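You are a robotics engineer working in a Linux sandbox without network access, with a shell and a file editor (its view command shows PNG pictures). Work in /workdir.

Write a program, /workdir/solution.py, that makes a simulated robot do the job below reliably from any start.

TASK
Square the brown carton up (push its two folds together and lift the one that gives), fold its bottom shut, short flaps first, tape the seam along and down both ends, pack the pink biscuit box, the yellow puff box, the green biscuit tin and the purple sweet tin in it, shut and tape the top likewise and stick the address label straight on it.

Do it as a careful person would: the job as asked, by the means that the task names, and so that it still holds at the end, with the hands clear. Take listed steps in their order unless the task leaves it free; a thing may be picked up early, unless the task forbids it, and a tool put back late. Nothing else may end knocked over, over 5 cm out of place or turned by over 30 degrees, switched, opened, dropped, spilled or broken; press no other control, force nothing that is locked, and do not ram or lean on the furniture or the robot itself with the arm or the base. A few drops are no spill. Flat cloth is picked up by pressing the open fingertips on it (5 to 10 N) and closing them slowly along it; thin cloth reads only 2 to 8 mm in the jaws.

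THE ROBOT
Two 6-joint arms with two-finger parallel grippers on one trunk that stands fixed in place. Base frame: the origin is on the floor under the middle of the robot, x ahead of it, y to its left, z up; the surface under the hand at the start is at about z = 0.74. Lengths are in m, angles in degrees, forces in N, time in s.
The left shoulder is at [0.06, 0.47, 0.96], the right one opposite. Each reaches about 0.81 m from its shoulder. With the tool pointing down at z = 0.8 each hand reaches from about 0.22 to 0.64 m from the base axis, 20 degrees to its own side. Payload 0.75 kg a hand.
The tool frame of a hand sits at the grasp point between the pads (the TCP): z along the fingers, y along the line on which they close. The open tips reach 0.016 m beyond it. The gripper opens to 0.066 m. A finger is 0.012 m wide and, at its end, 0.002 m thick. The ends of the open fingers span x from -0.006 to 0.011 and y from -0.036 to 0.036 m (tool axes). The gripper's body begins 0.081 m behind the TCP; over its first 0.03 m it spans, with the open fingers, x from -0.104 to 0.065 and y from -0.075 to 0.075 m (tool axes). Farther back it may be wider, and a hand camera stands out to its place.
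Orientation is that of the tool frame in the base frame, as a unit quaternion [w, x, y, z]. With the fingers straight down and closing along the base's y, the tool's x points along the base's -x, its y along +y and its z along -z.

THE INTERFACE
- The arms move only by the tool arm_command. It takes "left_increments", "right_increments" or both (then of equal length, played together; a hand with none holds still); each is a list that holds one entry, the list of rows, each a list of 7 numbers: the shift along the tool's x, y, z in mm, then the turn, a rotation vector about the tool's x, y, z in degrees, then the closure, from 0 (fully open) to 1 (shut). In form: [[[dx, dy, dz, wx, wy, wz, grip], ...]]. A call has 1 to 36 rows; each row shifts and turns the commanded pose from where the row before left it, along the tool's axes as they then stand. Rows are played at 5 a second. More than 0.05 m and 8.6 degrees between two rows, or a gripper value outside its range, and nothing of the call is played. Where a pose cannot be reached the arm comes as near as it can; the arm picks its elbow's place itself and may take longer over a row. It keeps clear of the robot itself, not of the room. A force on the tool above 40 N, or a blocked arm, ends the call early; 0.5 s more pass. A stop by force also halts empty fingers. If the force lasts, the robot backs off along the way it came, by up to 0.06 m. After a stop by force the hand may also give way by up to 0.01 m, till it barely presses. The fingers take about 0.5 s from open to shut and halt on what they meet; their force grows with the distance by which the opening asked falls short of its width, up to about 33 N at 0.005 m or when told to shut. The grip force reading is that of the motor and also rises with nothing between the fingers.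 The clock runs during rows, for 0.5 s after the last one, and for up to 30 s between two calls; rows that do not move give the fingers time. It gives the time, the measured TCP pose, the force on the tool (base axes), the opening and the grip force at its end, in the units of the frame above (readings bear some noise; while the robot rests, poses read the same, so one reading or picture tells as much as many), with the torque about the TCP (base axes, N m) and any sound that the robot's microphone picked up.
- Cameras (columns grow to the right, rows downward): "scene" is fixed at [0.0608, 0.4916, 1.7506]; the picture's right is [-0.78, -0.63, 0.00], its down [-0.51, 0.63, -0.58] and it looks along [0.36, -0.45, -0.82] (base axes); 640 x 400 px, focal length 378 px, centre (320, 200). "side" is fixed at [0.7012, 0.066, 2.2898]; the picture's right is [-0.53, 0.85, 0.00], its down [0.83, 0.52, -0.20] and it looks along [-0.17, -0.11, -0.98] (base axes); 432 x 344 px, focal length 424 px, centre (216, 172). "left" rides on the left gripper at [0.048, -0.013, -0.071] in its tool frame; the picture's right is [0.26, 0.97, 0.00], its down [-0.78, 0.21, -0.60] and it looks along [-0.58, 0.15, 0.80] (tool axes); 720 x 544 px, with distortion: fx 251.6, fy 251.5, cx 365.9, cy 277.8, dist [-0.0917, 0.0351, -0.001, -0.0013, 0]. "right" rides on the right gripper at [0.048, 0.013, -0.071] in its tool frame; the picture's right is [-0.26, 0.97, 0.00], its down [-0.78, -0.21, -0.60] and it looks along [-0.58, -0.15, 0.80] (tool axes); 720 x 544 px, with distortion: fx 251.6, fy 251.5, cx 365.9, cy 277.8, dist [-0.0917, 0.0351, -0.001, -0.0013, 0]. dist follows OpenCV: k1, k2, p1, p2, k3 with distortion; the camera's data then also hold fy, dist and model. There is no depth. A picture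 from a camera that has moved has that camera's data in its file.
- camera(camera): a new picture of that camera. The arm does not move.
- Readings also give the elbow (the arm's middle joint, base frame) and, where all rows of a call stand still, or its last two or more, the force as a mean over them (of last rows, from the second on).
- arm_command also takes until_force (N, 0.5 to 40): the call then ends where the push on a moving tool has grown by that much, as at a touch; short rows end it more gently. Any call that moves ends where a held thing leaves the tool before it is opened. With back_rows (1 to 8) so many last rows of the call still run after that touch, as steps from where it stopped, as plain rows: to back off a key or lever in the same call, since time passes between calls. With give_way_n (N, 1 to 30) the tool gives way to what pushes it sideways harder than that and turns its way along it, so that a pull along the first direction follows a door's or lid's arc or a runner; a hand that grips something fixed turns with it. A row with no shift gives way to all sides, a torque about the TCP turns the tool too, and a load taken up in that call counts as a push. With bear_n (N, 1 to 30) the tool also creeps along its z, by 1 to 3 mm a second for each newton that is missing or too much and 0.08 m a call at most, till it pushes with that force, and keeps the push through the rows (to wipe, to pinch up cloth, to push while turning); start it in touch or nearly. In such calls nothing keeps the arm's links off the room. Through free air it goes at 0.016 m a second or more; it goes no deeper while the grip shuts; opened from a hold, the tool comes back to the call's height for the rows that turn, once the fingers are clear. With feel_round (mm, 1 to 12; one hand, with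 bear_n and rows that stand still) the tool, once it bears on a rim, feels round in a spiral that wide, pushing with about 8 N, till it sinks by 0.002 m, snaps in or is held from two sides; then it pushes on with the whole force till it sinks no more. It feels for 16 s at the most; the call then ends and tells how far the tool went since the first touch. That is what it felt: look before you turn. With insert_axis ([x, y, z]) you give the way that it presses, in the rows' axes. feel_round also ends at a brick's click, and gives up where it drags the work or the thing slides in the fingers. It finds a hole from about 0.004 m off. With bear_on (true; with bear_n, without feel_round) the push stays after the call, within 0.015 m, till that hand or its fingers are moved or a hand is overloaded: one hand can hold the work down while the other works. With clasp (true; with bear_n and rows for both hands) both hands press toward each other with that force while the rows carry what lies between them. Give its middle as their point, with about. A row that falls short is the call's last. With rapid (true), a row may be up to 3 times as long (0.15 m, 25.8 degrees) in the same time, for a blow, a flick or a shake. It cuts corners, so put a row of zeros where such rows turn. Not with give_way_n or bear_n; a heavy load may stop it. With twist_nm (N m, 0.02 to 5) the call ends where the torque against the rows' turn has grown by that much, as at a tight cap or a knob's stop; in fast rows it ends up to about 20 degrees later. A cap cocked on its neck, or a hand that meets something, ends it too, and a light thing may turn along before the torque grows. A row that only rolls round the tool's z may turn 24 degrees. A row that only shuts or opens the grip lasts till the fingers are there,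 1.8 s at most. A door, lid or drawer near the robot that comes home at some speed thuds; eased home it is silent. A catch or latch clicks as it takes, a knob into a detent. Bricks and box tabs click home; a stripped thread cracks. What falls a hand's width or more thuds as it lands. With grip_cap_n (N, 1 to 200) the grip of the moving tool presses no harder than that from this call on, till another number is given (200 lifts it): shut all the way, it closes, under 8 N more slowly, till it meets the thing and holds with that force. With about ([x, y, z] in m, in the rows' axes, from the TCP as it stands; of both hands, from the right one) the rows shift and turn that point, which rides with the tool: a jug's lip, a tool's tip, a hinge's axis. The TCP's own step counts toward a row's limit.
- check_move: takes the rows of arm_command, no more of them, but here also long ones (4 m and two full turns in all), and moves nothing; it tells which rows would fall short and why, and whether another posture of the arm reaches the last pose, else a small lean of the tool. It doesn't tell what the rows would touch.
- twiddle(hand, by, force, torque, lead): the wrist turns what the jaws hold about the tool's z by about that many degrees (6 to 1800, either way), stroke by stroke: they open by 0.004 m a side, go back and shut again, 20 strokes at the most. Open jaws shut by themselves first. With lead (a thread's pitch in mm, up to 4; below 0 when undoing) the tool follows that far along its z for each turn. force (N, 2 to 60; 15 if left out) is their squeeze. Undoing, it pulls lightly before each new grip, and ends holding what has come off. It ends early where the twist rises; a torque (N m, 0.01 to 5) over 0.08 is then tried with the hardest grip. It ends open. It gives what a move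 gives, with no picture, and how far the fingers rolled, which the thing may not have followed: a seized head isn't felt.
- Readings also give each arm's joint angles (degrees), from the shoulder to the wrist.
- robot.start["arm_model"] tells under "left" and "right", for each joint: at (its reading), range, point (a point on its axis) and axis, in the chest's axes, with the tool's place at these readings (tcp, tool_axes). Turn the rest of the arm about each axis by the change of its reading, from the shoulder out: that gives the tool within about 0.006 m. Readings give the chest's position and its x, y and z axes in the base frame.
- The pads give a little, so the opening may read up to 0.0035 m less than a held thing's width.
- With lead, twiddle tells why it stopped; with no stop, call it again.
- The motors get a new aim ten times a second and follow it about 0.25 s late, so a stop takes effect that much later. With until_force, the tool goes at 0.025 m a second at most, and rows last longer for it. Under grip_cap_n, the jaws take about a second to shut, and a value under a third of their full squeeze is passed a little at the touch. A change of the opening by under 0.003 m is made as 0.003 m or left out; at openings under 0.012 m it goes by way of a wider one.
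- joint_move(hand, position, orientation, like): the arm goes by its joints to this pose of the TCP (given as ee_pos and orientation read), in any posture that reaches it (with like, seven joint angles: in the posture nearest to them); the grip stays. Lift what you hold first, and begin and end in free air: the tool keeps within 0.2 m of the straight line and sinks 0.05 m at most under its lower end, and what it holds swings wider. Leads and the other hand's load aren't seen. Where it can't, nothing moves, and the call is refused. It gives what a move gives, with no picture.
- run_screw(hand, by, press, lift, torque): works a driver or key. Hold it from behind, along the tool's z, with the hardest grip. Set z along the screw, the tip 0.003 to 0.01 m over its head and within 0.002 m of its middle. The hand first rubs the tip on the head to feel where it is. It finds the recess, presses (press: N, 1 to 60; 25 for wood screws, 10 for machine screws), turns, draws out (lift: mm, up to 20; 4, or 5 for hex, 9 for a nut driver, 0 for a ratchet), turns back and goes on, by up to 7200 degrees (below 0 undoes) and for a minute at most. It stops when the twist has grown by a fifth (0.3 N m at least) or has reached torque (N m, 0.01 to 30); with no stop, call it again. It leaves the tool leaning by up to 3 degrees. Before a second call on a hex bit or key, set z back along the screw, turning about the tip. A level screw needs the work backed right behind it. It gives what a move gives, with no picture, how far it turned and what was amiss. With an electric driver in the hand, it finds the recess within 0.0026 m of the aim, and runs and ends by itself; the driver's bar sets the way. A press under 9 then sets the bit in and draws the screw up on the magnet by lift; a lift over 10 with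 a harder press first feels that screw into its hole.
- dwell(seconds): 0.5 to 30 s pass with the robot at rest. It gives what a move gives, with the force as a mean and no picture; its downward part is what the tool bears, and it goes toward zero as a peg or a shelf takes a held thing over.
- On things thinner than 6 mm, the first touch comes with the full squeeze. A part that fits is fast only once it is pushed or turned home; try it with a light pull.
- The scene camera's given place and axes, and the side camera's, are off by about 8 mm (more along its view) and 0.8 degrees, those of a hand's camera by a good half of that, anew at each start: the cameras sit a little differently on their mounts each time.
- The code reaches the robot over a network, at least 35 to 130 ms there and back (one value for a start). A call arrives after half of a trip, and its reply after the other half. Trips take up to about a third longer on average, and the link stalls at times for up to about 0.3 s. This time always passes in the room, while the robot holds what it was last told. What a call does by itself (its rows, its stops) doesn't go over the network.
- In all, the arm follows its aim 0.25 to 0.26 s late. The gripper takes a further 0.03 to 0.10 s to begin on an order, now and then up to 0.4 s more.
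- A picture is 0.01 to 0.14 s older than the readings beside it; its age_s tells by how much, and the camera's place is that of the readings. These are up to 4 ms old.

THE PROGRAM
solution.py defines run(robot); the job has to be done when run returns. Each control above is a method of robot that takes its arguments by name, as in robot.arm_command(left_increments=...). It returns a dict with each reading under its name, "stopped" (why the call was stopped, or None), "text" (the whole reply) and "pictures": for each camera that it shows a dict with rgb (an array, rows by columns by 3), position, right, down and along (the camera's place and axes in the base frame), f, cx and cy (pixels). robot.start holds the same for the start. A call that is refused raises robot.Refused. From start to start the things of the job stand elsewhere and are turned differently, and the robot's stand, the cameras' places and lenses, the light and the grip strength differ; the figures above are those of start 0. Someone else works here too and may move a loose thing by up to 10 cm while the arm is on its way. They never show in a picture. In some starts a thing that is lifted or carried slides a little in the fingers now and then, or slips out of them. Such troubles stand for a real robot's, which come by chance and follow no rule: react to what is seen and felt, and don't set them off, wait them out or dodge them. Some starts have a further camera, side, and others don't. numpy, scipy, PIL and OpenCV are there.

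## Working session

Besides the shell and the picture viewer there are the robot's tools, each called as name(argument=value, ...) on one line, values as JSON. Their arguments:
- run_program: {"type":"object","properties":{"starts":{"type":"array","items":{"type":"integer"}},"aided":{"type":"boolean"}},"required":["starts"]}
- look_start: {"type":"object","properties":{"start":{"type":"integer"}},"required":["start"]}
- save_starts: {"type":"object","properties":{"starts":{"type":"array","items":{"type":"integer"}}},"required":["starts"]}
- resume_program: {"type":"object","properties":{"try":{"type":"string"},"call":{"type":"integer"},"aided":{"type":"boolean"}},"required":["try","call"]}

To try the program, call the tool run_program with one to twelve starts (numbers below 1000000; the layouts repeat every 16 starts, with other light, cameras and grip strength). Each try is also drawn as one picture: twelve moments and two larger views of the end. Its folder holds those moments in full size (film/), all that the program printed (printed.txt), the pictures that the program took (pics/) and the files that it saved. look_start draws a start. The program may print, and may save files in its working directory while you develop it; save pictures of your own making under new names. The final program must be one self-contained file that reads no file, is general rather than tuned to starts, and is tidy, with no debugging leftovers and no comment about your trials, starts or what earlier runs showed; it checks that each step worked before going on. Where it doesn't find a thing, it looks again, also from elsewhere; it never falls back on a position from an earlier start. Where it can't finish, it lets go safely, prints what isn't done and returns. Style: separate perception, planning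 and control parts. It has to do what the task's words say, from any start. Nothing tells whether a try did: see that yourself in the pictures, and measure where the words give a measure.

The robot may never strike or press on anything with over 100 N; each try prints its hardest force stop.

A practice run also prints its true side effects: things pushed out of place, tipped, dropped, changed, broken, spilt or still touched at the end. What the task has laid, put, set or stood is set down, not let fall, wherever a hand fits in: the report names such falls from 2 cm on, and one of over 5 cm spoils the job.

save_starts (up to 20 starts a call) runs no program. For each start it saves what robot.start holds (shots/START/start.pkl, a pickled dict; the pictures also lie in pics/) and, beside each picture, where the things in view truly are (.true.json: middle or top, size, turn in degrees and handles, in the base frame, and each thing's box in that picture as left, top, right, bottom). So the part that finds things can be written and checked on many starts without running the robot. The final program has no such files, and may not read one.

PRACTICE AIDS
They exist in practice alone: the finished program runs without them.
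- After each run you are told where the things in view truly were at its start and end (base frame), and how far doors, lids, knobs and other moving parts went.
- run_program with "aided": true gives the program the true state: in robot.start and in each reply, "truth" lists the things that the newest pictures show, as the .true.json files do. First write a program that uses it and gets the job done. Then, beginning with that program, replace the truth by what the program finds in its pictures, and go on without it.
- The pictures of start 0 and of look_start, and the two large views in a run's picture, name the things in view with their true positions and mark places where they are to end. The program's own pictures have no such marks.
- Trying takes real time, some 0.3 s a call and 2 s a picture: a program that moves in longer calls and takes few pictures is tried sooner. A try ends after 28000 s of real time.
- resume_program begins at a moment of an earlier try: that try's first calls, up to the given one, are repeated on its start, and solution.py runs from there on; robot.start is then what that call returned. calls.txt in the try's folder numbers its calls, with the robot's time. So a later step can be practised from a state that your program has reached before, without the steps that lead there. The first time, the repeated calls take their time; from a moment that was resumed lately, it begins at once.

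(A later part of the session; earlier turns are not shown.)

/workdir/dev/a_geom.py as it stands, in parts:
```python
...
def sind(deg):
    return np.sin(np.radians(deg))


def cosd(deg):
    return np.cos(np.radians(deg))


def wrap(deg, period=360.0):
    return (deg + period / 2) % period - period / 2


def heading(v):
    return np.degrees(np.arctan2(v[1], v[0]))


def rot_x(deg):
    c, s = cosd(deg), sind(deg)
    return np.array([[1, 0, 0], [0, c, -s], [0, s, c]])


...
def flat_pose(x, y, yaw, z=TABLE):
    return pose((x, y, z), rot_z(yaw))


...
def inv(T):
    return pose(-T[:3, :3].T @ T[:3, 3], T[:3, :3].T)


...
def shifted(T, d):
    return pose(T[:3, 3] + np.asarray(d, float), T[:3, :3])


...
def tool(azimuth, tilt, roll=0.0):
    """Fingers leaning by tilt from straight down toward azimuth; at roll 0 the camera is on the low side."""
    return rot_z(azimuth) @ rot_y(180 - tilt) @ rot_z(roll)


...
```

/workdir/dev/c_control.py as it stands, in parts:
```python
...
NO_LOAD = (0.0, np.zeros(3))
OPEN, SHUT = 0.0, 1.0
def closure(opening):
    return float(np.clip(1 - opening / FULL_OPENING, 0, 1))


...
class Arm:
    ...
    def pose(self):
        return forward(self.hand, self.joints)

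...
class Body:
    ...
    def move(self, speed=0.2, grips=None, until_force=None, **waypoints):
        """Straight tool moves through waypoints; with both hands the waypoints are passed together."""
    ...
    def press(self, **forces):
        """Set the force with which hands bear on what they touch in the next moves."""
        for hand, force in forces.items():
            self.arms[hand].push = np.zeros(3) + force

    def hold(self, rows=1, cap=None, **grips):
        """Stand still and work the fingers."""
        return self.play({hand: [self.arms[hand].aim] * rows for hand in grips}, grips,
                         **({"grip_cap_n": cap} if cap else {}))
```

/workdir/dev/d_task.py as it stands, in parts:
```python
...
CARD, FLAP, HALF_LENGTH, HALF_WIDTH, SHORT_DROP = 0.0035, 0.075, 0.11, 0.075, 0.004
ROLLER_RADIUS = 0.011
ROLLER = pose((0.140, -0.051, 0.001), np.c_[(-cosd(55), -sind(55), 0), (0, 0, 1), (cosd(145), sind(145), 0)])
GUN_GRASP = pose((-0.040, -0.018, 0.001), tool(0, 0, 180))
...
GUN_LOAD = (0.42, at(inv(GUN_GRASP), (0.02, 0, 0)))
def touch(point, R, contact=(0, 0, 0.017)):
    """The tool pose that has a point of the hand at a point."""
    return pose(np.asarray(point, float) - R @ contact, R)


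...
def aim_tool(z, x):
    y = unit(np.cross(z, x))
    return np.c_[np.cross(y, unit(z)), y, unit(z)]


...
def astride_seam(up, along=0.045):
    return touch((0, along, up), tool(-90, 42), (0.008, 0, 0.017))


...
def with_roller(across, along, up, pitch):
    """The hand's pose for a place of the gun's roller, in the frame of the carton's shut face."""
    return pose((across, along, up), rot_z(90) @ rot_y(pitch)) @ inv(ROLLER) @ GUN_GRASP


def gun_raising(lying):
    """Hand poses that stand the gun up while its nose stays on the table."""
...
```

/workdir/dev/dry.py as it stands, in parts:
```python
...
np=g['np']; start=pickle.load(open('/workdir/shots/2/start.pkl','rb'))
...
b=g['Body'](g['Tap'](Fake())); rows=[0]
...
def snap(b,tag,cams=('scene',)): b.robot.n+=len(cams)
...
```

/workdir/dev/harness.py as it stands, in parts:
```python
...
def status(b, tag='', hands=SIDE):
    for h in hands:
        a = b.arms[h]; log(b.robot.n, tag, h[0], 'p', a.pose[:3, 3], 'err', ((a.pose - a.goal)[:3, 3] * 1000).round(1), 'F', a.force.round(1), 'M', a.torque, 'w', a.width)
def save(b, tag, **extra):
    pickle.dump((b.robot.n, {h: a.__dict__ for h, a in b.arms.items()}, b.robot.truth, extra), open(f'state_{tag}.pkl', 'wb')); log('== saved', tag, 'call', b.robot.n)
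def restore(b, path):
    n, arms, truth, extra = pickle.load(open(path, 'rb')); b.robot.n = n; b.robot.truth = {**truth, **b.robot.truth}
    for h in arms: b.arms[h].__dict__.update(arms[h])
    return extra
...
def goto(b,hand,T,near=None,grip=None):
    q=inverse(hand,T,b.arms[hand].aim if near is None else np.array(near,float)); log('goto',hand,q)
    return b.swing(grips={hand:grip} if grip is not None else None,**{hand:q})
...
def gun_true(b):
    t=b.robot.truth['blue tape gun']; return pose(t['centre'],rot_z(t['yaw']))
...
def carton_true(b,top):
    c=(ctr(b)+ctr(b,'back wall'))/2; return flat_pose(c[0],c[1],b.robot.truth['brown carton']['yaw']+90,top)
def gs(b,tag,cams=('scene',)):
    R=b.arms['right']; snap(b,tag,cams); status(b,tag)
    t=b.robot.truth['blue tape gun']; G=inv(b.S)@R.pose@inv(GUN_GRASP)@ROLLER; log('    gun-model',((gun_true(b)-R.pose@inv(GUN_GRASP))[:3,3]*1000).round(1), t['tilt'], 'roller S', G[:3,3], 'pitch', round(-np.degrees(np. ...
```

resume_program(try="065_start2", call=315, aided=true)

```text
start 2: the program ran to its end; ended at 467 s after 35 calls; force stops 0; side effects: post carton back top is still touched; post carton front top is still touched; picture: runs/067_start2/film.png
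truly, at the start (base frame, m): brown carton middle [0.45, 0.045, 0.742], turned -90.0 degrees; pink biscuit box middle [0.372, 0.39, 0.766], turned -90.0 degrees; brown carton inside top [0.407, 0.045, 0.818], turned -90.0 degrees; yellow puff box middle [0.468, 0.39, 0.766], turned -90.0 degrees; green biscuit tin middle [0.372, 0.282, 0.766], turned -90.0 degrees; purple sweet tin middle [0.468, 0.282, 0.766], turned -90.0 degrees; address label middle [0.654, -0.345, 0.815], turned -90.0 degrees; order board middle [0.42, 0.345, 0.744], turned -90.0 degrees; brown carton back bottom flap middle [0.363, -0.105, 0.751], turned to 0.0 degrees (shut 90.0, open 0.0); brown carton front bottom flap middle [0.363, 0.045, 0.742], turned to 0.0 degrees (shut 90.0, open 0.0); brown carton left bottom flap middle [0.367, 0.08, 0.748], turned to 0.0 degrees (shut 90.0, open 0.0); brown carton right bottom flap middle [0.367, -0.14, 0.744], turned to -0.0 degrees (shut 90.0, open 0.0); brown carton back wall middle [0.45, -0.105, 0.751], turned to 178.0 degrees (shut 90.0, open 0.0); brown carton left wall middle [0.45, 0.08, 0.748], turned to 2.0 degrees (shut 90.0, open 0.0); brown carton right wall middle [0.45, -0.14, 0.744], turned to 2.0 degrees (shut 90.0, open 0.0); brown carton back top flap middle [0.536, -0.105, 0.751], turned to 0.0 degrees (shut 90.0, open 0.0)
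truly, at the end (base frame, m): brown carton middle [0.483, 0.015, 0.79], turned -48.0 degrees; pink biscuit box middle [0.454, -0.015, 0.765], turned -46.0 degrees; brown carton inside top [0.426, -0.036, 0.748], turned -48.0 degrees; yellow puff box middle [0.402, -0.06, 0.765], turned -49.0 degrees; green biscuit tin middle [0.455, -0.021, 0.802], turned -49.0 degrees; purple sweet tin middle [0.409, -0.062, 0.802], turned -48.0 degrees; address label middle [0.654, -0.345, 0.815], turned -90.0 degrees; brown carton left top flap middle [0.38, 0.018, 0.829], turned to 98.1 degrees (shut 90.0, open 0.0); brown carton front top flap middle [0.455, -0.011, 0.838], turned to 89.6 degrees (shut 90.0, open 0.0); brown carton back top flap middle [0.401, -0.066, 0.838], turned to 89.3 degrees (shut 90.0, open 0.0); brown carton left wall middle [0.353, 0.045, 0.79], turned to 87.6 degrees (shut 90.0, open 0.0); brown carton back wall middle [0.373, -0.092, 0.79], turned to 92.4 degrees (shut 90.0, open 0.0); brown carton left bottom flap middle [0.38, 0.017, 0.746], turned to 89.9 degrees (shut 90.0, open 0.0); brown carton right top flap middle [0.476, -0.095, 0.829], turned to 97.4 degrees (shut 90.0, open 0.0); brown carton front bottom flap middle [0.455, -0.011, 0.742], turned to 90.3 degrees (shut 90.0, open 0.0); brown carton back bottom flap middle [0.401, -0.066, 0.742], turned to 90.3 degrees (shut 90.0, open 0.0)
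truly, parts that move: brown carton back bottom flap turns from 90 (shut) to 0 (open) degrees: 0 at the start, 0 to 90.3 on the way, 90.3 at the end; brown carton front bottom flap turns from 90 (shut) to 0 (open) degrees: 0 at the start, 0 to 90.4 on the way, 90.3 at the end; brown carton left bottom flap turns from 90 (shut) to 0 (open) degrees: 0 at the start, 0 to 90 on the way, 89.9 at the end; brown carton right bottom flap turns from 90 (shut) to 0 (open) degrees: -0 at the start, -0 to 90.1 on the way, 90 at the end; brown carton back wall turns from 90 (shut) to 0 (open) degrees: 178 at the start, 92.4 to 178 on the way, 92.4 at the end; brown carton left wall turns from 90 (shut) to 0 (open) degrees: 2 at the start, 2 to 87.6 on the way, 87.6 at the end; brown carton right wall turns from 90 (shut) to 0 (open) degrees: 2 at the start, 2 to 87.6 on the way, 87.6 at the end; brown carton back top flap turns from 90 (shut) to 0 (open) degrees: 0 at the start, -34.6 to 90.5 on the way, 89.3 at the end
```

```bash
cd /workdir; dev/last "s*scene.png" -c 7 -s 0.85 --crop 170,60,470,360 | cut -c1-260 | tail -n +10
```

```text
323 down carton [0.498, 0.009, 0.79] yaw -89.0 tilt 90 bbf=90 btf~-35 bw=92 fbf=90 ftf=-30 lbf=90 ltf=124 lw=88 rbf=90 rtf=122 rw=88 
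   ! 324 437.7 stopped in row 5 (right hand): the held thing left the tool; the commanded pose is now the measured one
325 pinch l p [0.443 0.117 0.821] err [ 6.6  8.1 -1.1] F [0.7 1.6 7. ] M [ 0.1  -0.02  0.04] w 0.0106
325 pinch r p [ 0.445 -0.102  0.822] err [ 4.8 -3.7  0.6] F [-0.8 -2.9  8.4] M [0.01 0.09 0.02] w 0.0119
326 pinch carton [0.504, 0.01, 0.79] yaw -89.0 tilt 90 bbf=90 btf~-35 bw~92 fbf=90 ftf=-30 lbf=90 ltf=166 lw=88 rbf=90 rtf=163 rw=88 
   goods [(array([ 0.044,  0.   , -0.074]), 0), (array([-0.025,  0.001, -0.074]), 0), (array([ 0.04 , -0.004, -0.036]), 0), (array([-0.022, -0.004, -0.036]), 0)]
   ! 327 443.7 stopped in row 11 (right hand): the held thing left the tool; the commanded pose is now the measured one
327 moved l p [0.374 0.061 0.821] err [0. 0. 0.] F [ 0.  -0.5 -1. ] M [-0.05 -0.01  0.02] w 0.0119
327 moved r p [ 0.516 -0.108  0.822] err [0. 0. 0.] F [0.2 2.8 1.8] M [-0.02  0.14  0.04] w 0.0142
328 moved carton [0.49, 0.018, 0.79] yaw -49.0 tilt 90 bbf=90 btf~-35 bw~92 fbf=90 ftf=-30 lbf=90 ltf=165 lw=88 rbf=90 rtf=160 rw=88 
   goods [(array([ 0.043, -0.006, -0.074]), 0), (array([-0.026, -0.003, -0.074]), 0), (array([ 0.039, -0.011, -0.036]), 0), (array([-0.023, -0.009, -0.036]), 0)]
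333 short carton [0.49, 0.019, 0.79] yaw -49.0 tilt 90 bbf~90 btf=-35 bw=92 fbf~90 ftf=-30 lbf=90 ltf=98 lw=88 rbf=90 rtf=97 rw=88 
== saved short call 333
[[ 0.755 -0.656  0.     0.433]
 [ 0.656  0.755  0.    -0.033]
 [ 0.     0.     1.     0.839]
 [ 0.     0.     0.     1.   ]]
   goods [(array([ 0.035, -0.   , -0.074]), 0), (array([-0.034,  0.001, -0.074]), 0), (array([ 0.032, -0.005, -0.036]), 0), (array([-0.029, -0.004, -0.036]), 0)]
[ 34.666  36.654  61.269  21.755  54.576 -19.239] [ 36.222  11.009 102.468  37.457  63.183  65.366]
336 out carton [0.49, 0.019, 0.79] yaw -49.0 tilt 90 bbf=90 btf=-35 bw=92 fbf=90 ftf=-30 lbf~90 ltf=98 lw=88 rbf~90 rtf=97 rw=88 
337 a0 l p [0.48  0.019 0.905] err [-8.  -9.1  0.3] F [ 9.3 -4.2 -1.3] M [ 0.02  0.08 -0.03] w 0.001
337 a0 r p [ 0.382 -0.096  0.905] err [ 2.3 -0.3  0.6] F [-5.6 -4.3  1.2] M [ 0.06 -0.06 -0.11] w 0.002
338 a0 carton [0.488, 0.017, 0.79] yaw -49.0 tilt 90 bbf=90 btf=12 bw=92 fbf=90 ftf=16 lbf~90 ltf=98 lw=88 rbf~90 rtf=97 rw=88 
339 a40 l p [0.46  0.004 0.896] err [-2.  -2.3  1.3] F [3.8 4.9 3.8] M [ 0.1   0.04 -0.04] w 0.0003
339 a40 r p [ 0.407 -0.074  0.894] err [ 1.8 -1.3 -1.1] F [-8.4 -6.9  2.4] M [ 0.05 -0.01 -0.06] w 0.0017
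340 a40 carton [0.483, 0.015, 0.79] yaw -48.0 tilt 90 bbf=90 btf=48 bw=92 fbf=90 ftf=39 lbf~90 ltf=98 lw=88 rbf~90 rtf=97 rw=88 
341 a70 l p [ 0.448 -0.007  0.874] err [-1.2 -2.1  0.6] F [2.8 2.3 6.5] M [ 0.09  0.06 -0.04] w 0.001
341 a70 r p [ 0.418 -0.065  0.87 ] err [-0.2 -2.9 -3.7] F [-7.6 -6.5  4.7] M [0.03 0.11 0.06] w 0.0017
342 a70 carton [0.483, 0.015, 0.79] yaw -48.0 tilt 90 bbf=90 btf=74 bw=92 fbf=90 ftf=69 lbf~90 ltf=98 lw=88 rbf~90 rtf=97 rw=88 
343 a95 l p [ 0.445 -0.01   0.855] err [-0.4 -1.7  3.7] F [-1.6  3.1 15. ] M [ 0.19  0.12 -0.07] w 0.0007
343 a95 r p [ 0.421 -0.062  0.853] err [-0.5 -3.7  1.3] F [-6.  -8.2 14.3] M [-0.11  0.18  0.11] w 0.003
344 a95 carton [0.483, 0.015, 0.79] yaw -48.0 tilt 90 bbf=90 btf=90 bw=92 fbf=90 ftf=90 lbf~90 ltf=98 lw~88 rbf=90 rtf=97 rw=88 
346 rel carton [0.483, 0.015, 0.79] yaw -48.0 tilt 90 bbf~90 btf=46 bw=92 fbf~90 ftf=46 lbf=90 ltf=98 lw=88 rbf=90 rtf=97 rw=88 
== saved long call 346
349 held l p [0.395 0.    0.857] err [0.3 1.3 0.2] F [-1.6  0.6 12.3] M [0.08 0.06 0.17] w 0.0644
349 held r p [ 0.379 -0.239  1.011] err [-0.2 -0.3 -0.1] F [3.8 2.  0.3] M [ 0.09 -0.05 -0.05] w 0.0023
350 held carton [0.483, 0.015, 0.79] yaw -48.0 tilt 90 bbf=90 btf=89 bw=92 fbf=90 ftf=90 lbf=90 ltf=98 lw=88 rbf~90 rtf=97 rw~88 
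== saved held call 350
```

View /workdir/v/a.png

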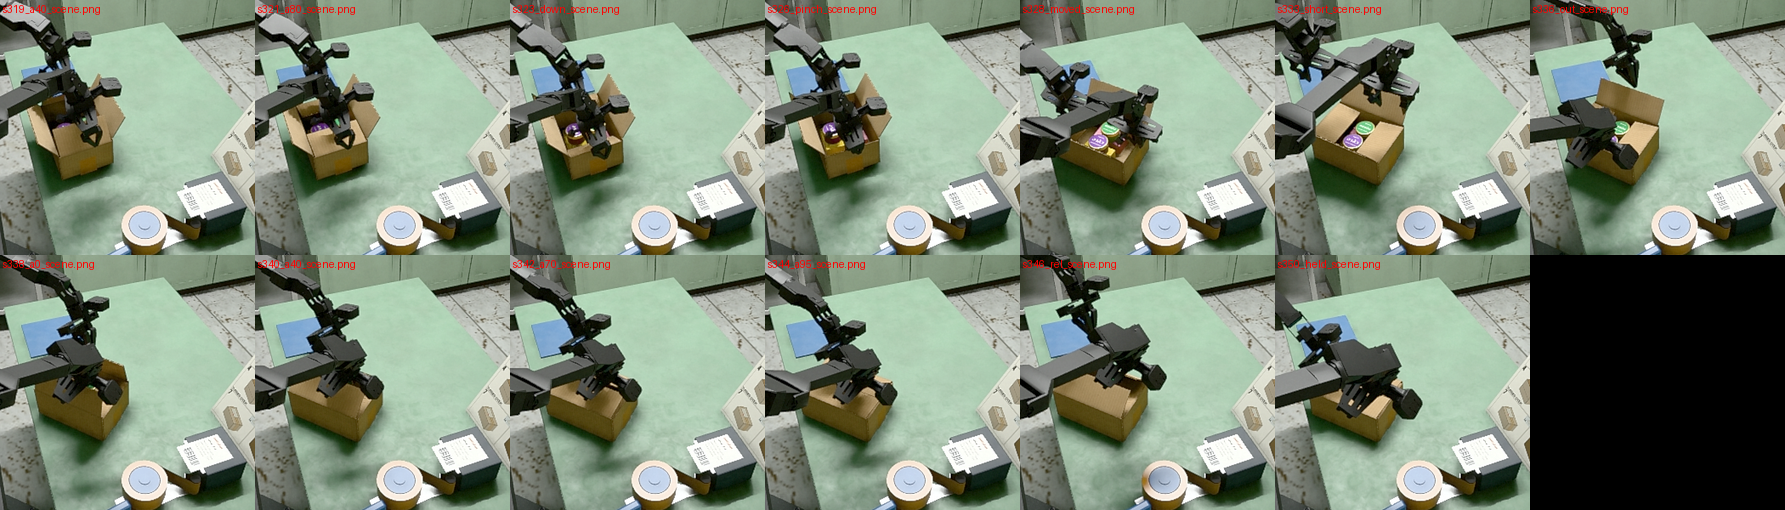

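```bash
cd /workdir/dev; cat > e10.py <<'E'
DRY='dry' in os.getcwd()
def up_true(b,z=0.8385):
    S=carton_true(b,z); return flat_pose(S[0,3],S[1,3],wrap(heading(S[:3,0]),180),z)
def beside_seam(up):
    return touch((0.058, 0.055, up), aim_tool((-0.55, -0.35, -0.76), -X))
def experiment(b):
    S=restore(b,'../067_start2/state_held.pkl')['S']; L,R=b.arms['left'],b.arms['right']; b.S=S; L.carries=R.carries=False
    G0=gun_true(b); T=G0@pose(GUN_GRASP[:3,3],rot_x(6)@GUN_GRASP[:3,:3])
    goto(b,'right',pose((0.40,-0.38,1.0),tool(10,0)))
    goto(b,'right',T@pose((0,0,-0.15)),near=(10,10,100,-170,-70,0),grip=closure(0.05)); b.move(0.1,right=[T@pose((0,0,-0.02)),T])
    b.hold(5,right=SHUT);  status(b,'shut',['right']); G=shifted(G0,(-0.05,0,0)); ps=gun_raising(G); b.move(0.05,right=ps[0])
    R.load=(0.25,np.zeros(3)); b.move(0.1,right=ps[1:])
    R.load=GUN_LOAD; b.move(0.1,right=shifted(R.goal,(0,0,0.15)))
    goto(b,'right',S@with_roller(0,-0.15,0.06,-45),near=(20,20,100,-40,-50,40)); b.move(0.12,right=S@with_roller(0,-0.14,-0.055,-72)); gs(b,'ready'); save(b,'ready',S=S)
    R.push_point=(inv(GUN_GRASP)@ROLLER)[:3,3]; V=S[:3,:3]
    E=HALF_LENGTH+CARD; r=ROLLER_RADIUS
    b.press(left=-18*Z); b.hold(2,left=0)
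    b.move(0.04,right=S@with_roller(0,-E-r-0.002,-0.055,-72))
    b.press(right=V@(0,7,0)); b.move(0.02,right=S@with_roller(0,-E-r,-0.055,-72)); b.hold(2,right=1); gs(b,'touch')
    b.move(0.03,right=S@with_roller(0,-E-r,-0.01,-72)); gs(b,'wall')
    for a,p in ((30,-65),(60,-50),(90,-35)):
        b.press(right=V@(0,7*cosd(a),-8*sind(a)))
        b.move(0.04,right=[S@with_roller(0,-E-r*cosd(t),CARD+r*sind(t),p) for t in (a-30,a-15,a)][(a>30):])
    gs(b,'edge')
    b.move(0.04,right=S@with_roller(0,-0.05,CARD+r,-20)); gs(b,'top1'); save(b,'top1',S=S)
    b.press(left=0); b.move(0.08,left=[S@astride_seam(0.025),S@beside_seam(0.03),S@beside_seam(0.008)],grips={'left':closure(0.002)}); b.press(left=-15*Z); b.move(0.04,left=S@beside_seam(0.0)); gs(b,'beside'); save(b,'beside',S=S)
    b.move(0.04,right=S@with_roller(0,0.03,CARD+r,-10)); gs(b,'top2')
    b.move(0.04,right=S@with_roller(0,0.10,CARD+r,10)); gs(b,'top3'); save(b,'top3',S=S)
    b.press(right=V@(0,1.5,-7)); b.move(0.04,right=S@with_roller(0,E,CARD+r,18)); gs(b,'top4')
    b.press(right=V@(0,0,-4)); b.move(0.03,right=S@with_roller(0,E+r+0.008,CARD+r*0.5,18)); gs(b,'over')
    b.press(right=0); b.move(0.03,right=S@with_roller(0,E+r+0.006,-0.005,18)); gs(b,'down')
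    b.press(right=V@(0,-6,0)); b.move(0.03,right=S@with_roller(0,E+r,-0.005,18));b.hold(1,right=1); gs(b,'press')
    b.move(0.03,right=S@with_roller(0,E+r,-0.047,18)); gs(b,'w2'); save(b,'w2',S=S)
    for p in (8,-2,-12):
        b.move(0.04,right=S@with_roller(0,E+r,-0.047,p)); gs(b,f'p{p}')
    b.press(right=0); b.move(0.04,right=S@with_roller(0,E+r+0.03,-0.047,-12))
    b.press(left=0); b.move(0.1,left=S@beside_seam(0.05)); 
    b.move(0.1,right=[S@with_roller(0,E+r+0.05,0.03,-20),S@with_roller(0,0.0,0.15,-20)]); gs(b,'away',('left','scene')); save(b,'away',S=S)
    goto(b,'right',shifted(ps[-1],(0,0,0.2)),near=(-15,20,110,-70,-80,-10)); b.move(0.15,right=shifted(ps[-1],(0,0,0.01))); R.load=(0.25,np.zeros(3))
    b.move(0.1,right=ps[::-1]); b.move(0.05,right=T); R.load=NO_LOAD; R.push_point=np.zeros(3); b.hold(2,right=1)
    b.hold(4,right=closure(0.05)); b.move(0.1,right=T@pose((0,0,-0.15)))
    goto(b,'right',pose((0.40,-0.38,1.0),tool(10,0)),near=(10,0,100,0,80,0),grip=0)
    b.move(0.15,left=shifted(L.goal,(0,0.1,0.08)),grips={'left':0}); snap(b,'end',('left','right','scene')); save(b,'taped',S=S)
E
./mk e10.py; python3 dry.py
```

```text
call 352 right jump 5.0 room 1.6 [ 15.  -0. 102.   0.  78.   5.] [   6.    8.  108. -173.  -65.   -6.]
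call 353 right jump 3.0 room 1.6 [   6.    8.  108. -173.  -65.   -6.] [   9.   26.  116. -170.  -39.   -9.]
call 391 right jump 3.0 room 1.6 [   9.   26.  116. -170.  -39.   -9.] [   6.    8.  108. -173.  -65.   -6.]
call 392 right jump 5.0 room 1.6 [   6.    8.  108. -173.  -65.   -6.] [ 15.  -0. 102.   0.  78.   5.]
dry ok, calls 396 seconds 96.10000000000001
```

resume_program(try="067_start2", call=350, aided=true)

```text
start 2: the program ran to its end; ended at 570 s after 64 calls; force stops 0; side effects: none; picture: runs/068_start2/film.png
truly, at the start (base frame, m): brown carton middle [0.45, 0.045, 0.742], turned -90.0 degrees; pink biscuit box middle [0.372, 0.39, 0.766], turned -90.0 degrees; brown carton inside top [0.407, 0.045, 0.818], turned -90.0 degrees; yellow puff box middle [0.468, 0.39, 0.766], turned -90.0 degrees; green biscuit tin middle [0.372, 0.282, 0.766], turned -90.0 degrees; purple sweet tin middle [0.468, 0.282, 0.766], turned -90.0 degrees; address label middle [0.654, -0.345, 0.815], turned -90.0 degrees; order board middle [0.42, 0.345, 0.744], turned -90.0 degrees; brown carton back bottom flap middle [0.363, -0.105, 0.751], turned to 0.0 degrees (shut 90.0, open 0.0); brown carton front bottom flap middle [0.363, 0.045, 0.742], turned to 0.0 degrees (shut 90.0, open 0.0); brown carton left bottom flap middle [0.367, 0.08, 0.748], turned to 0.0 degrees (shut 90.0, open 0.0); brown carton right bottom flap middle [0.367, -0.14, 0.744], turned to -0.0 degrees (shut 90.0, open 0.0); brown carton back wall middle [0.45, -0.105, 0.751], turned to 178.0 degrees (shut 90.0, open 0.0); brown carton left wall middle [0.45, 0.08, 0.748], turned to 2.0 degrees (shut 90.0, open 0.0); brown carton right wall middle [0.45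, -0.14, 0.744], turned to 2.0 degrees (shut 90.0, open 0.0); brown carton back top flap middle [0.536, -0.105, 0.751], turned to 0.0 degrees (shut 90.0, open 0.0)
truly, at the end (base frame, m): brown carton middle [0.486, 0.016, 0.79], turned -49.0 degrees; pink biscuit box middle [0.457, -0.013, 0.765], turned -46.0 degrees; brown carton inside top [0.428, -0.034, 0.748], turned -49.0 degrees; yellow puff box middle [0.403, -0.058, 0.765], turned -49.0 degrees; green biscuit tin middle [0.457, -0.019, 0.802], turned -49.0 degrees; purple sweet tin middle [0.41, -0.059, 0.802], turned -48.0 degrees; address label middle [0.654, -0.345, 0.815], turned -90.0 degrees; brown carton left top flap middle [0.382, 0.021, 0.829], turned to 98.1 degrees (shut 90.0, open 0.0); brown carton front top flap middle [0.457, -0.009, 0.838], turned to 90.5 degrees (shut 90.0, open 0.0); brown carton left wall middle [0.357, 0.048, 0.79], turned to 87.7 degrees (shut 90.0, open 0.0); blue tape gun middle [0.46, -0.367, 0.769], turned 10.0 degrees; brown carton back top flap middle [0.403, -0.064, 0.838], turned to 90.5 degrees (shut 90.0, open 0.0); brown carton left bottom flap middle [0.383, 0.02, 0.745], turned to 89.7 degrees (shut 90.0, open 0.0); brown carton front bottom flap middle [0.457, -0.009, 0.742], turned to 90.1 degrees (shut 90.0, open 0.0); brown carton right top flap middle [0.477, -0.093, 0.829], turned to 97.4 degrees (shut 90.0, open 0.0); order board middle [0.42, 0.345, 0.744], turned -90.0 degrees
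truly, parts that move: brown carton back bottom flap turns from 90 (shut) to 0 (open) degrees: 0 at the start, 0 to 90.3 on the way, 90 at the end; brown carton front bottom flap turns from 90 (shut) to 0 (open) degrees: 0 at the start, 0 to 90.4 on the way, 90.1 at the end; brown carton left bottom flap turns from 90 (shut) to 0 (open) degrees: 0 at the start, 0 to 90 on the way, 89.7 at the end; brown carton right bottom flap turns from 90 (shut) to 0 (open) degrees: -0 at the start, -0 to 90.1 on the way, 90 at the end; brown carton back wall turns from 90 (shut) to 0 (open) degrees: 178 at the start, 92.3 to 178 on the way, 92.3 at the end; brown carton left wall turns from 90 (shut) to 0 (open) degrees: 2 at the start, 2 to 87.7 on the way, 87.7 at the end; brown carton right wall turns from 90 (shut) to 0 (open) degrees: 2 at the start, 2 to 87.6 on the way, 87.6 at the end; brown carton back top flap turns from 90 (shut) to 0 (open) degrees: 0 at the start, -34.6 to 90.5 on the way, 90.5 at the end
```

```bash
cd /workdir; dev/last "s*scene.png" -c 7 -s 0.85 --crop 170,60,470,360 | cut -c1-200
```

```text
068_start2/
goto right [ 14.826  -0.409 102.028  -0.     78.381   4.826]
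goto right [   6.384    8.028  107.778 -173.375  -64.722   -6.475]
354 shut r p [ 0.423 -0.393  0.769] err [-0.1 -0.2 -0.7] F [1.1 0.3 5.2] M [-0.11  0.1  -0.02] w 0.0224
goto right [ 20.96   15.223 107.843 -35.185 -38.541  38.874]
360 ready carton [0.483, 0.015, 0.79] yaw -48.0 tilt 90 bbf~90 btf=90 bw=92 fbf=90 ftf=90 lbf=90 ltf=98 lw=88 rbf~90 rtf=97 rw~88 
360 ready l p [0.395 0.    0.856] err [ 0.3  1.3 -0.8] F [-1.5  1.1 13. ] M [ 0.05 -0.08  0.11] w 0.0647
360 ready r p [ 0.61  -0.242  0.905] err [-1.9  0.4 -2.9] F [-4.3 -0.6 -2.3] M [-0.1   0.02 -0.07] w 0.0218
    gun-model [3.  4.6 3.3] 91 roller S [-0.002 -0.139 -0.058] pitch -71.8 [ 13.  40. 105. -34. -59.  56.]
== saved ready call 360
   ! 363 496.4 heard: rip
365 touch carton [0.483, 0.015, 0.79] yaw -48.0 tilt 90 bbf~90 btf=90 bw=92 fbf=90 ftf=90 lbf=90 ltf=98 lw=88 rbf~90 rtf=97 rw~88 
365 touch l p [0.395 0.    0.856] err [ 0.3  1.3 -0.9] F [-0.7  0.8 17. ] M [ 0.05 -0.06  0.11] w 0.0647
365 touch r p [ 0.598 -0.227  0.906] err [-3.2  4.6 -1.1] F [ 9.2 -2.9 -7.8] M [-0.62 -0.44  0.06] w 0.0218
    gun-model [3.2 3.2 2.9] 92 roller S [-0.001 -0.125 -0.063] pitch -69.2 [ 15.  39. 106. -32. -60.  52.]
   ! 366 499.8 heard: rip, snap, rip
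367 wall carton [0.483, 0.015, 0.79] yaw -48.0 tilt 90 bbf~90 btf=90 bw=92 fbf=90 ftf=90 lbf=90 ltf=98 lw=88 rbf~90 rtf=97 rw~88 
367 wall l p [0.395 0.    0.856] err [ 0.3  1.3 -0.9] F [-0.6  0.2 16.6] M [ 0.03 -0.09  0.1 ] w 0.0647
367 wall r p [ 0.596 -0.22   0.949] err [-5.7 11.  -3.7] F [ 8.7 -2.6 -8. ] M [-0.47 -0.66  0.  ] w 0.0221
    gun-model [3.2 2.7 2.7] 92 roller S [-0.    -0.122 -0.023] pitch -67.9 [ 16.  33. 107. -34. -55.  54.]
   ! 368 501.6 heard: rip
371 edge carton [0.483, 0.015, 0.79] yaw -48.0 tilt 90 bbf~90 btf=90 bw=92 fbf=90 ftf=90 lbf=90 ltf=98 lw=88 rbf~90 rtf=97 rw~88 
371 edge l p [0.395 0.    0.856] err [ 0.3  1.3 -0.9] F [-0.4 -0.7 16. ] M [ 0.02 -0.06  0.08] w 0.0647
371 edge r p [ 0.531 -0.153  1.017] err [  4.5  -6.  -16.1] F [ 5.7  2.2 -7.3] M [-0.13 -0.08  0.05] w 0.0218
    gun-model [1.5 3.8 1.8] 90 roller S [-0.007 -0.124 -0.002] pitch -33.9 [ 30.  18. 115. -17. -42.  12.]
   ! 372 509.4 heard: rip, rip
373 top1 carton [0.483, 0.015, 0.79] yaw -48.0 tilt 90 bbf~90 btf=90 bw=92 fbf=90 ftf=90 lbf=90 ltf=98 lw=88 rbf~90 rtf=97 rw~88 
373 top1 l p [0.395 0.    0.856] err [ 0.3  1.3 -0.9] F [ 0.  -1.2 15.5] M [ 0.02 -0.02  0.05] w 0.0647
373 top1 r p [ 0.451 -0.065  1.031] err [-0.4 -0.3 -4.5] F [ 0.8 -0.7  3.4] M [-0.24 -0.1   0.08] w 0.0228
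    gun-model [2.9 1.  3.1] 90 roller S [-0.003 -0.056  0.011] pitch -18.1 [ 48.  16. 116.   9. -41. -23.]
== saved top1 call 373
   ! 375 515.8 heard: rip
376 beside carton [0.486, 0.016, 0.79] yaw -49.0 tilt 90 bbf=90 btf=90 bw~92 fbf=90 ftf=90 lbf=90 ltf=98 lw=88 rbf~90 rtf=97 rw~88 
376 beside l p [0.436 0.052 0.852] err [-1.3  0.6  0.6] F [-4.2  5.3 18.2] M [-0.01  0.11 -0.06] w 0.0026
376 beside r p [ 0.453 -0.066  1.032] err [ 1.1 -1.2 -3.7] F [-0.4 -1.8  1. ] M [-0.08 -0.1   0.03] w 0.0228
    gun-model [1.9 0.6 2.7] 90 roller S [-0.002 -0.055  0.011] pitch -19.0 [ 48.  16. 116.   9. -41. -23.]
== saved beside call 376
   ! 377 519.3 heard: rip, rip
378 top2 carton [0.486, 0.016, 0.79] yaw -49.0 tilt 90 bbf=90 btf=90 bw~92 fbf=90 ftf=90 lbf=90 ltf=98 lw=88 rbf~90 rtf=97 rw~88 
378 top2 l p [0.436 0.052 0.852] err [-1.3  0.6  0.5] F [-2.5  4.  17.6] M [ 0.    0.11 -0.09] w 0.0026
378 top2 r p [0.38  0.014 1.024] err [ 2.5 -3.6 -6.3] F [-1.4 -4.7  1.6] M [-0.28 -0.07  0.06] w 0.0224
    gun-model [0.6 0.4 3.3] 90 roller S [-0.003  0.023  0.009] pitch -9.0 [ 64.  21. 110.  33. -44. -51.]
   ! 379 523.3 heard: rip
380 top3 carton [0.486, 0.016, 0.79] yaw -49.0 tilt 90 bbf=90 btf=90 bw~92 fbf=90 ftf=90 lbf=90 ltf=98 lw=88 rbf~90 rtf=97 rw~88 
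380 top3 l p [0.436 0.052 0.852] err [-1.3  0.6  0.5] F [-2.7  4.1 17.5] M [ 0.01  0.13 -0.09] w 0.0026
380 top3 r p [0.292 0.11  0.993] err [  0.9  -2.9 -10.2] F [-0.3 -5.   1. ] M [-0.16 -0.05  0.08] w 0.0224
    gun-model [-0.1  0.3  3. ] 89 roller S [-0.006  0.096  0.005] pitch 10.3 [ 80.  33.  93.  54. -50. -86.]
== saved top3 call 380
382 top4 carton [0.486, 0.016, 0.79] yaw -49.0 tilt 90 bbf=90 btf=90 bw~92 fbf=90 ftf=90 lbf=90 ltf=98 lw=88 rbf~90 rtf=97 rw~88 
382 top4 l p [0.436 0.052 0.852] err [-1.3  0.6  0.5] F [-3.   3.2 17.5] M [-0.01  0.15 -0.11] w 0.0023
382 top4 r p [0.262 0.138 0.978] err [-7.5 -0.3 -9.6] F [-1.3 -6.   0.1] M [-0.14 -0.03  0.09] w 0.0224
    gun-model [-0.1  0.4  2.7] 89 roller S [-0.008  0.119  0.005] pitch 17.9 [ 83.  38.  88.  57. -51. -96.]
   ! 383 526.5 heard: snap, rip
384 over carton [0.486, 0.016, 0.79] yaw -49.0 tilt 90 bbf=90 btf=90 bw~92 fbf=90 ftf=90 lbf=90 ltf=98 lw=88 rbf~90 rtf=97 rw~88 
384 over l p [0.436 0.052 0.852] err [-1.3  0.6  0.5] F [-1.8  3.7 17. ] M [ 0.    0.09 -0.14] w 0.0023
384 over r p [0.257 0.149 0.973] err [ 0.2 -2.7 -8.9] F [-0.4 -5.8 -2.8] M [0.14 0.23 0.11] w 0.0218
    gun-model [-0.5  0.8 -0.4] 90 roller S [-0.005  0.134 -0.003] pitch 16.4 [ 84.  41.  84.  59. -52. -96.]
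386 down carton [0.486, 0.016, 0.79] yaw -49.0 tilt 90 bbf=90 btf=90 bw~92 fbf=90 ftf=90 lbf=90 ltf=98 lw=88 rbf~90 rtf=97 rw~88 
386 down l p [0.436 0.052 0.852] err [-1.3  0.6  0.5] F [-2.5  3.7 17.9] M [-0.01  0.08 -0.12] w 0.0023
386 down r p [0.256 0.15  0.967] err [-1.3 -0.9 -0.9] F [ 0.7  0.7 -2.5] M [0.15 0.27 0.04] w 0.0218
    gun-model [-0.6  1.4  0.3] 91 roller S [-0.002  0.133 -0.008] pitch 16.9 [ 84.  42.  84.  58. -53. -95.]
   ! 387 528.5 heard: rip
389 press carton [0.486, 0.016, 0.79] yaw -49.0 tilt 90 bbf=90 btf=90 bw~92 fbf=90 ftf=90 lbf=90 ltf=98 lw=88 rbf~90 rtf=97 rw~88 
389 press l p [0.436 0.052 0.852] err [-1.2  0.4  0.5] F [-2.4  3.  16.6] M [-0.01  0.07 -0.1 ] w 0.0023
389 press r p [0.271 0.14  0.964] err [ 9.2 -6.2 -3.9] F [-2.8 10.5 -7.7] M [ 0.56  0.6  -0.03] w 0.0218
    gun-model [-0.3  1.5 -1.5] 91 roller S [-0.     0.121 -0.015] pitch 15.2 [ 83.  41.  86.  56. -54. -92.]
   ! 390 531.6 heard: rip, snap, rip
391 w2 carton [0.486, 0.016, 0.79] yaw -49.0 tilt 90 bbf=90 btf=90 bw~92 fbf=90 ftf=90 lbf=90 ltf=98 lw=88 rbf~90 rtf=97 rw~88 
391 w2 l p [0.436 0.052 0.852] err [-1.1  0.4  0.5] F [-1.7  3.9 17.1] M [-0.04  0.11 -0.1 ] w 0.0023
391 w2 r p [0.273 0.139 0.923] err [10.9 -6.8 -2.8] F [-3.5 -2.6 -0.1] M [0.47 0.65 0.06] w 0.0221
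    gun-model [ 0.2  1.2 -2.7] 91 roller S [-0.001  0.118 -0.055] pitch 15.4 [ 83.  46.  85.  54. -56. -88.]
== saved w2 call 391
   ! 392 533.0 heard: snap
393 p8 carton [0.487, 0.016, 0.79] yaw -49.0 tilt 90 bbf=90 btf=90 bw~92 fbf=90 ftf=90 lbf=90 ltf=98 lw=88 rbf~90 rtf=97 rw~88 
393 p8 l p [0.436 0.052 0.852] err [-1.1  0.4  0.5] F [-1.9  3.3 16.7] M [-0.01  0.08 -0.14] w 0.0023
393 p8 r p [0.289 0.122 0.942] err [10.4 -5.7 -3.7] F [-2.7 10.5 -8.2] M [ 0.55  0.43 -0.06] w 0.0221
    gun-model [-0.9  2.  -2.6] 91 roller S [ 0.001  0.119 -0.054] pitch 6.0 [ 80.  42.  90.  51. -55. -76.]
395 p-2 carton [0.487, 0.016, 0.79] yaw -49.0 tilt 90 bbf=90 btf=90 bw~92 fbf=90 ftf=90 lbf=90 ltf=98 lw=88 rbf~90 rtf=97 rw~88 
395 p-2 l p [0.436 0.052 0.852] err [-1.1  0.3  0.5] F [-1.9  2.7 16.7] M [ 0.02  0.13 -0.12] w 0.0023
395 p-2 r p [0.305 0.104 0.963] err [ 7.1 -2.7  2.6] F [-2.1  9.3 -5.2] M [ 0.43  0.44 -0.16] w 0.0221
    gun-model [-1.5  2.8 -2.3] 92 roller S [ 0.004  0.122 -0.046] pitch -3.6 [ 78.  37.  95.  48. -54. -65.]
397 p-12 carton [0.487, 0.016, 0.79] yaw -49.0 tilt 90 bbf=90 btf=90 bw~92 fbf=90 ftf=90 lbf=90 ltf=98 lw=88 rbf~90 rtf=97 rw~88 
397 p-12 l p [0.436 0.052 0.852] err [-1.   0.3  0.5] F [-1.5  2.7 15.7] M [ 0.    0.05 -0.07] w 0.0023
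397 p-12 r p [0.321 0.083 0.977] err [ 3.2 -0.9  7.2] F [-3.   9.8 -2.8] M [ 0.54  0.48 -0.01] w 0.0221
    gun-model [-2.1  3.5 -2.5] 93 roller S [ 0.005  0.127 -0.041] pitch -13.9 [ 75.  33. 100.  43. -53. -51.]
402 away carton [0.486, 0.016, 0.79] yaw -49.0 tilt 90 bbf~90 btf=90 bw=92 fbf=90 ftf=90 lbf=90 ltf=98 lw=88 rbf~90 rtf=97 rw~88 
402 away l p [0.437 0.052 0.9  ] err [-0.2 -0.2 -1. ] F [ 1.6 -0.6 -2.6] M [-0.07 -0.07  0.08] w 0.0026
402 away r p [ 0.421 -0.029  1.164] err [ 2.6 -1.5 -7.1] F [ 0.   1.8 -6.9] M [ 0.14  0.07 -0.07] w 0.0221
    gun-model [-1.3  4.2 -2.6] 91 roller S [-0.002 -0.001  0.143] pitch -20.6 [ 55.   5. 102.  42. -21. -54.]
== saved away call 402
goto right [-15.113   0.173 117.74  -82.906 -76.878  26.269]
goto right [ 14.826  -0.409 102.028  -0.     78.381   4.826]
414 end carton [0.486, 0.016, 0.79] yaw -49.0 tilt 90 bbf~90 btf=90 bw~92 fbf=90 ftf=90 lbf=90 ltf=98 lw=88 rbf~90 rtf=97 rw~88 
== saved taped call 414
```

View /workdir/v/a.png

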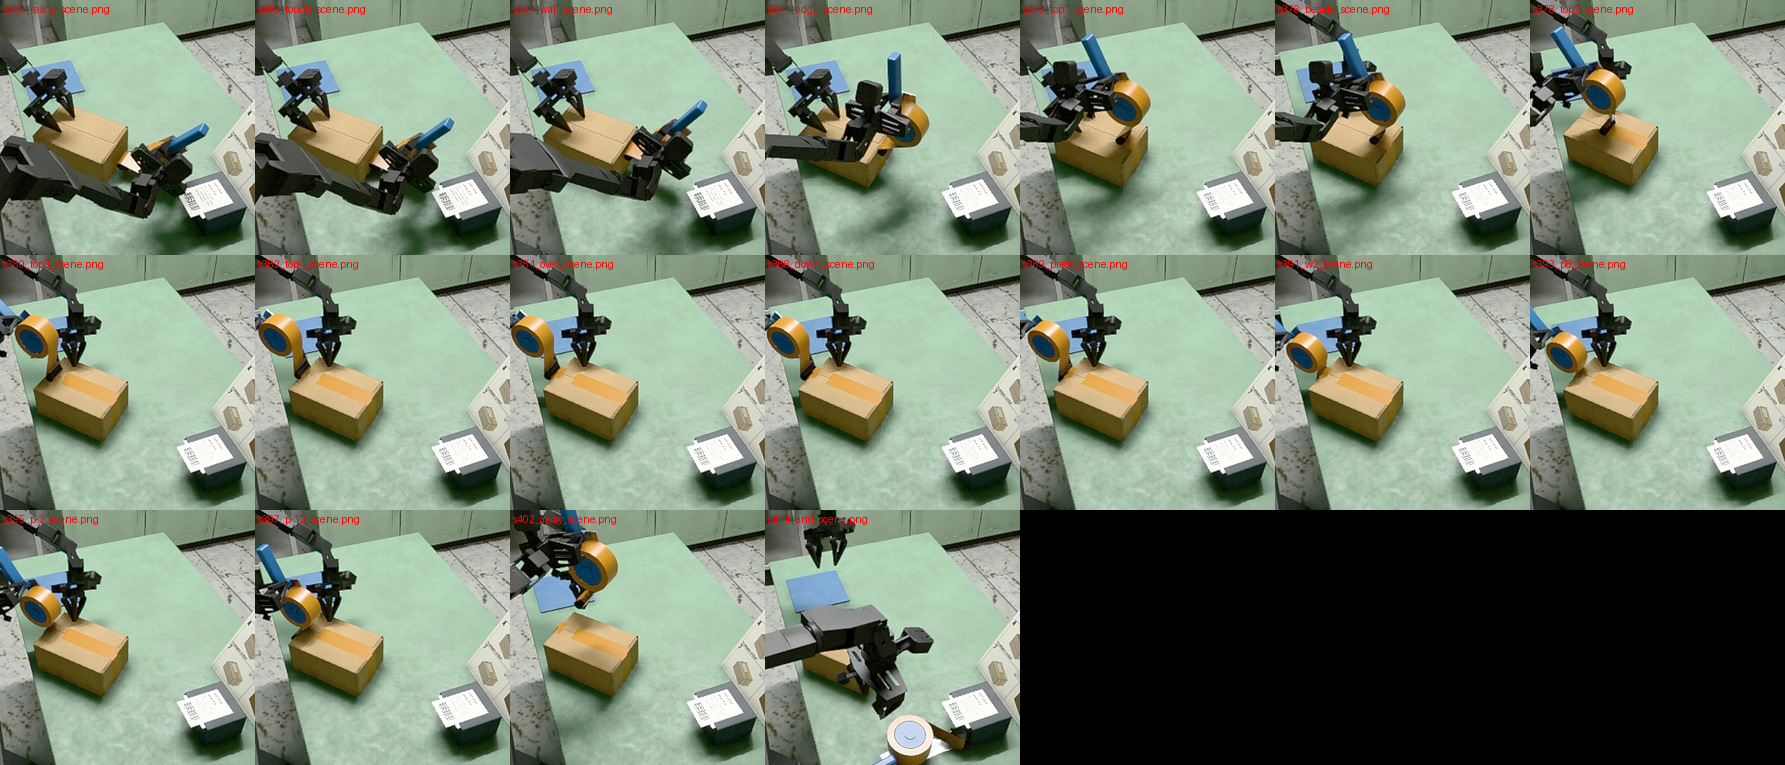

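```bash
cd /workdir/runs; grep -v " l p \|carton \[" 051_start2/log.txt | cut -c1-150; grep -v " l p \|carton \[" 053_start2/log.txt | cut -c1-150; cd 068_start2; python3 - <<'E'
import cv2,numpy as np
a=cv2.imread('s402_away_scene.png')[170:280,190:350]; a=cv2.resize(a,None,fx=5,fy=5,interpolation=cv2.INTER_CUBIC)
import glob
b=cv2.imread(glob.glob('s*_end_left.png')[0]); c=cv2.imread(glob.glob('s*_away_left.png')[0])
W=np.zeros((550,800+1440,3),np.uint8); W[:550,:800]=a; W[:544,800:1520]=b; W[:544,1520:]=c
cv2.imwrite('/workdir/v/a.png',W)
E
```

```text
150 touch r p [ 0.611 -0.212  0.977] err [-1.5  4.4 -4.8] F [ 9.6 -2.5 -7.2] M [-0.57 -0.46 -0.07] w 0.0218
    gun-model [2.2 2.8 2.6] {'yaw': 133.0, 'tilt': 92, 'foot_top_z': [0.773, 1.099], 'handles': [[0.633, -0.231, 1.023]], 'at': 208.2} roller S [ 0.00
   ! 151 210.4 heard: rip
152 wall r p [ 0.607 -0.208  1.018] err [-5.5  8.5 -8.8] F [ 4.2 -3.  -8.7] M [-0.5  -0.69 -0.02] w 0.0218
    gun-model [2.9 2.7 1.8] {'yaw': 134.0, 'tilt': 91, 'foot_top_z': [0.812, 1.141], 'handles': [[0.628, -0.225, 1.065]], 'at': 210.4} roller S [-0.00
   ! 153 212.3 heard: rip
156 edge r p [ 0.539 -0.142  1.089] err [  6.5  -5.4 -17.8] F [ 6.1  2.3 -5.8] M [-0.02 -0.15  0.06] w 0.0218
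    gun-model [1.4 3.7 1.6] {'yaw': -54.0, 'tilt': 90, 'foot_top_z': [0.896, 1.207], 'handles': [[0.539, -0.138, 1.144]], 'at': 216.6} roller S [-0.00
   ! 157 220.1 heard: rip
158 top1 r p [ 0.454 -0.058  1.106] err [-0.1 -0.  -3.1] F [1.6 1.5 0.6] M [-0.08 -0.06  0.03] w 0.0224
    gun-model [1.7 0.6 2.1] {'yaw': -43.0, 'tilt': 90, 'foot_top_z': [0.91, 1.241], 'handles': [[0.44, -0.044, 1.157]], 'at': 220.1} roller S [-0.003 
== saved top1 call 158
161 beside r p [ 0.455 -0.059  1.107] err [ 0.6 -0.8 -2.5] F [ 0.8  0.  -0.5] M [-0.06 -0.05 -0.01] w 0.0221
    gun-model [0.2 1.3 1.8] {'yaw': -44.0, 'tilt': 90, 'foot_top_z': [0.91, 1.241], 'handles': [[0.442, -0.045, 1.159]], 'at': 226.5} roller S [-0.003
== saved beside call 161
   ! 162 230.1 heard: rip, rip
163 top2 r p [0.38  0.02  1.101] err [ 5.  -1.2 -3.4] F [-1.6 -3.7  3.2] M [-0.28 -0.11  0.  ] w 0.0218
    gun-model [-1.6  1.1  0.9] {'yaw': -44.0, 'tilt': 90, 'foot_top_z': [0.909, 1.239], 'handles': [[0.361, 0.038, 1.149]], 'at': 230.1} roller S [0.0
   ! 164 234.2 heard: rip, rip
165 top3 r p [0.289 0.109 1.071] err [ 4.1 -2.1 -6.6] F [-0.3 -5.5  1.3] M [-0.31 -0.32  0.09] w 0.0218
    gun-model [-1.6  0.9  1.1] {'yaw': -44.0, 'tilt': 90, 'foot_top_z': [0.908, 1.207], 'handles': [[0.259, 0.137, 1.108]], 'at': 234.2} roller S [-0.
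== saved top3 call 165
   ! 166 236.0 heard: rip
167 top4 r p [0.248 0.141 1.048] err [-9.8  3.4 -9.4] F [-0.4 -5.4 -3.2] M [ 0.16  0.17 -0.02] w 0.0218
    gun-model [-2.6  0.8 -3.2] 89 roller S [-0.005  0.124  0.004] pitch 19.4 [  84.   30.   87.   61.  -45. -106.]
169 over r p [0.245 0.151 1.04 ] err [  1.   -0.5 -12. ] F [ 0.5 -6.3 -3. ] M [0.15 0.2  0.08] w 0.0218
    gun-model [-2.1  0.8  0.6] 89 roller S [-0.003  0.135 -0.006] pitch 18.4 [  85.   33.   83.   64.  -46. -107.]
171 down r p [0.245 0.151 1.036] err [-0.4  0.7 -1.5] F [ 0.6  0.5 -2.1] M [0.13 0.29 0.04] w 0.0218
    gun-model [-1.4  0.9  0.9] 90 roller S [-0.001  0.134 -0.009] pitch 18.7 [  85.   34.   84.   61.  -47. -105.]
   ! 172 239.6 heard: rip
174 press r p [0.263 0.145 1.035] err [13.2 -1.  -2.8] F [-2.  10.8 -6.3] M [ 0.65  0.54 -0.1 ] w 0.0218
    gun-model [-2.2  0.4 -0.7] 90 roller S [ 0.005  0.121 -0.014] pitch 17.2 [  83.   34.   84.   61.  -47. -103.]
   ! 175 241.9 heard: rip
176 w1 r p [0.264 0.142 1.018] err [14.  -3.4  0.3] F [-3.8  4.5 -1.8] M [ 0.53  0.67 -0.02] w 0.0218
    gun-model [-2.9  0.9 -1.4] 90 roller S [ 0.004  0.12  -0.032] pitch 16.8 [ 83.  35.  86.  59. -49. -99.]
   ! 177 243.5 heard: rip
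178 w2 r p [0.264 0.142 0.993] err [13.7 -4.   0.6] F [-3.4  4.  -0.9] M [ 0.58  0.69 -0.04] w 0.0218
    gun-model [-2.7  0.4 -0.9] 90 roller S [ 0.003  0.119 -0.056] pitch 17.0 [ 83.  37.  87.  56. -51. -95.]
== saved w2 call 178
   ! 179 245.0 heard: snap
180 p10 r p [0.281 0.125 1.008] err [13.9 -3.2 -5. ] F [-0.9 11.  -7.8] M [ 0.66  0.36 -0.03] w 0.0218
    gun-model [-2.7  0.5 -1. ] 90 roller S [ 0.004  0.118 -0.059] pitch 7.8 [ 81.  34.  90.  54. -49. -85.]
182 p0 r p [0.294 0.107 1.031] err [ 6.8 -2.2  1.9] F [-1.2 11.1 -4.4] M [ 0.48  0.44 -0.18] w 0.0218
    gun-model [-2.6  1.  -1.2] 91 roller S [ 0.004  0.123 -0.05 ] pitch -1.7 [ 78.  29.  95.  50. -47. -73.]
184 p-10 r p [0.311 0.088 1.046] err [2.6 0.1 6.6] F [-2.6  9.8 -2. ] M [ 0.44  0.47 -0.16] w 0.0221
    gun-model [-2.7  1.2 -0.6] 91 roller S [ 0.005  0.128 -0.045] pitch -11.7 [ 75.  25.  98.  47. -45. -61.]
186 p-20 r p [0.333 0.065 1.059] err [ 2.5 -0.7 13.9] F [-2.4  9.5  1.2] M [ 0.61  0.52 -0.07] w 0.0221
    gun-model [-3.8  1.4 -0.5] 91 roller S [ 0.007  0.131 -0.037] pitch -22.8 [ 72.  21. 102.  41. -43. -46.]
189 off r p [0.311 0.086 1.041] err [ 1.9 -1.1 -4.3] F [-2.  -4.7 -4.3] M [0.06 0.14 0.08] w 0.0221
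    gun-model [-4.   1.3 -0.3] 89 roller S [-0.001  0.155 -0.054] pitch -20.7 [ 75.  25.  99.  47. -44. -52.]
193 away r p [ 0.422 -0.022  1.207] err [ 3.   0.9 -8.3] F [-0.1  1.8 -6.2] M [ 0.16  0.06 -0.07] w 0.0221
    gun-model [-3.2  1.9 -1.4] 88 roller S [0.    0.    0.112] pitch -20.5 [ 55.   4.  95.  52. -13. -66.]
== saved away call 193
```

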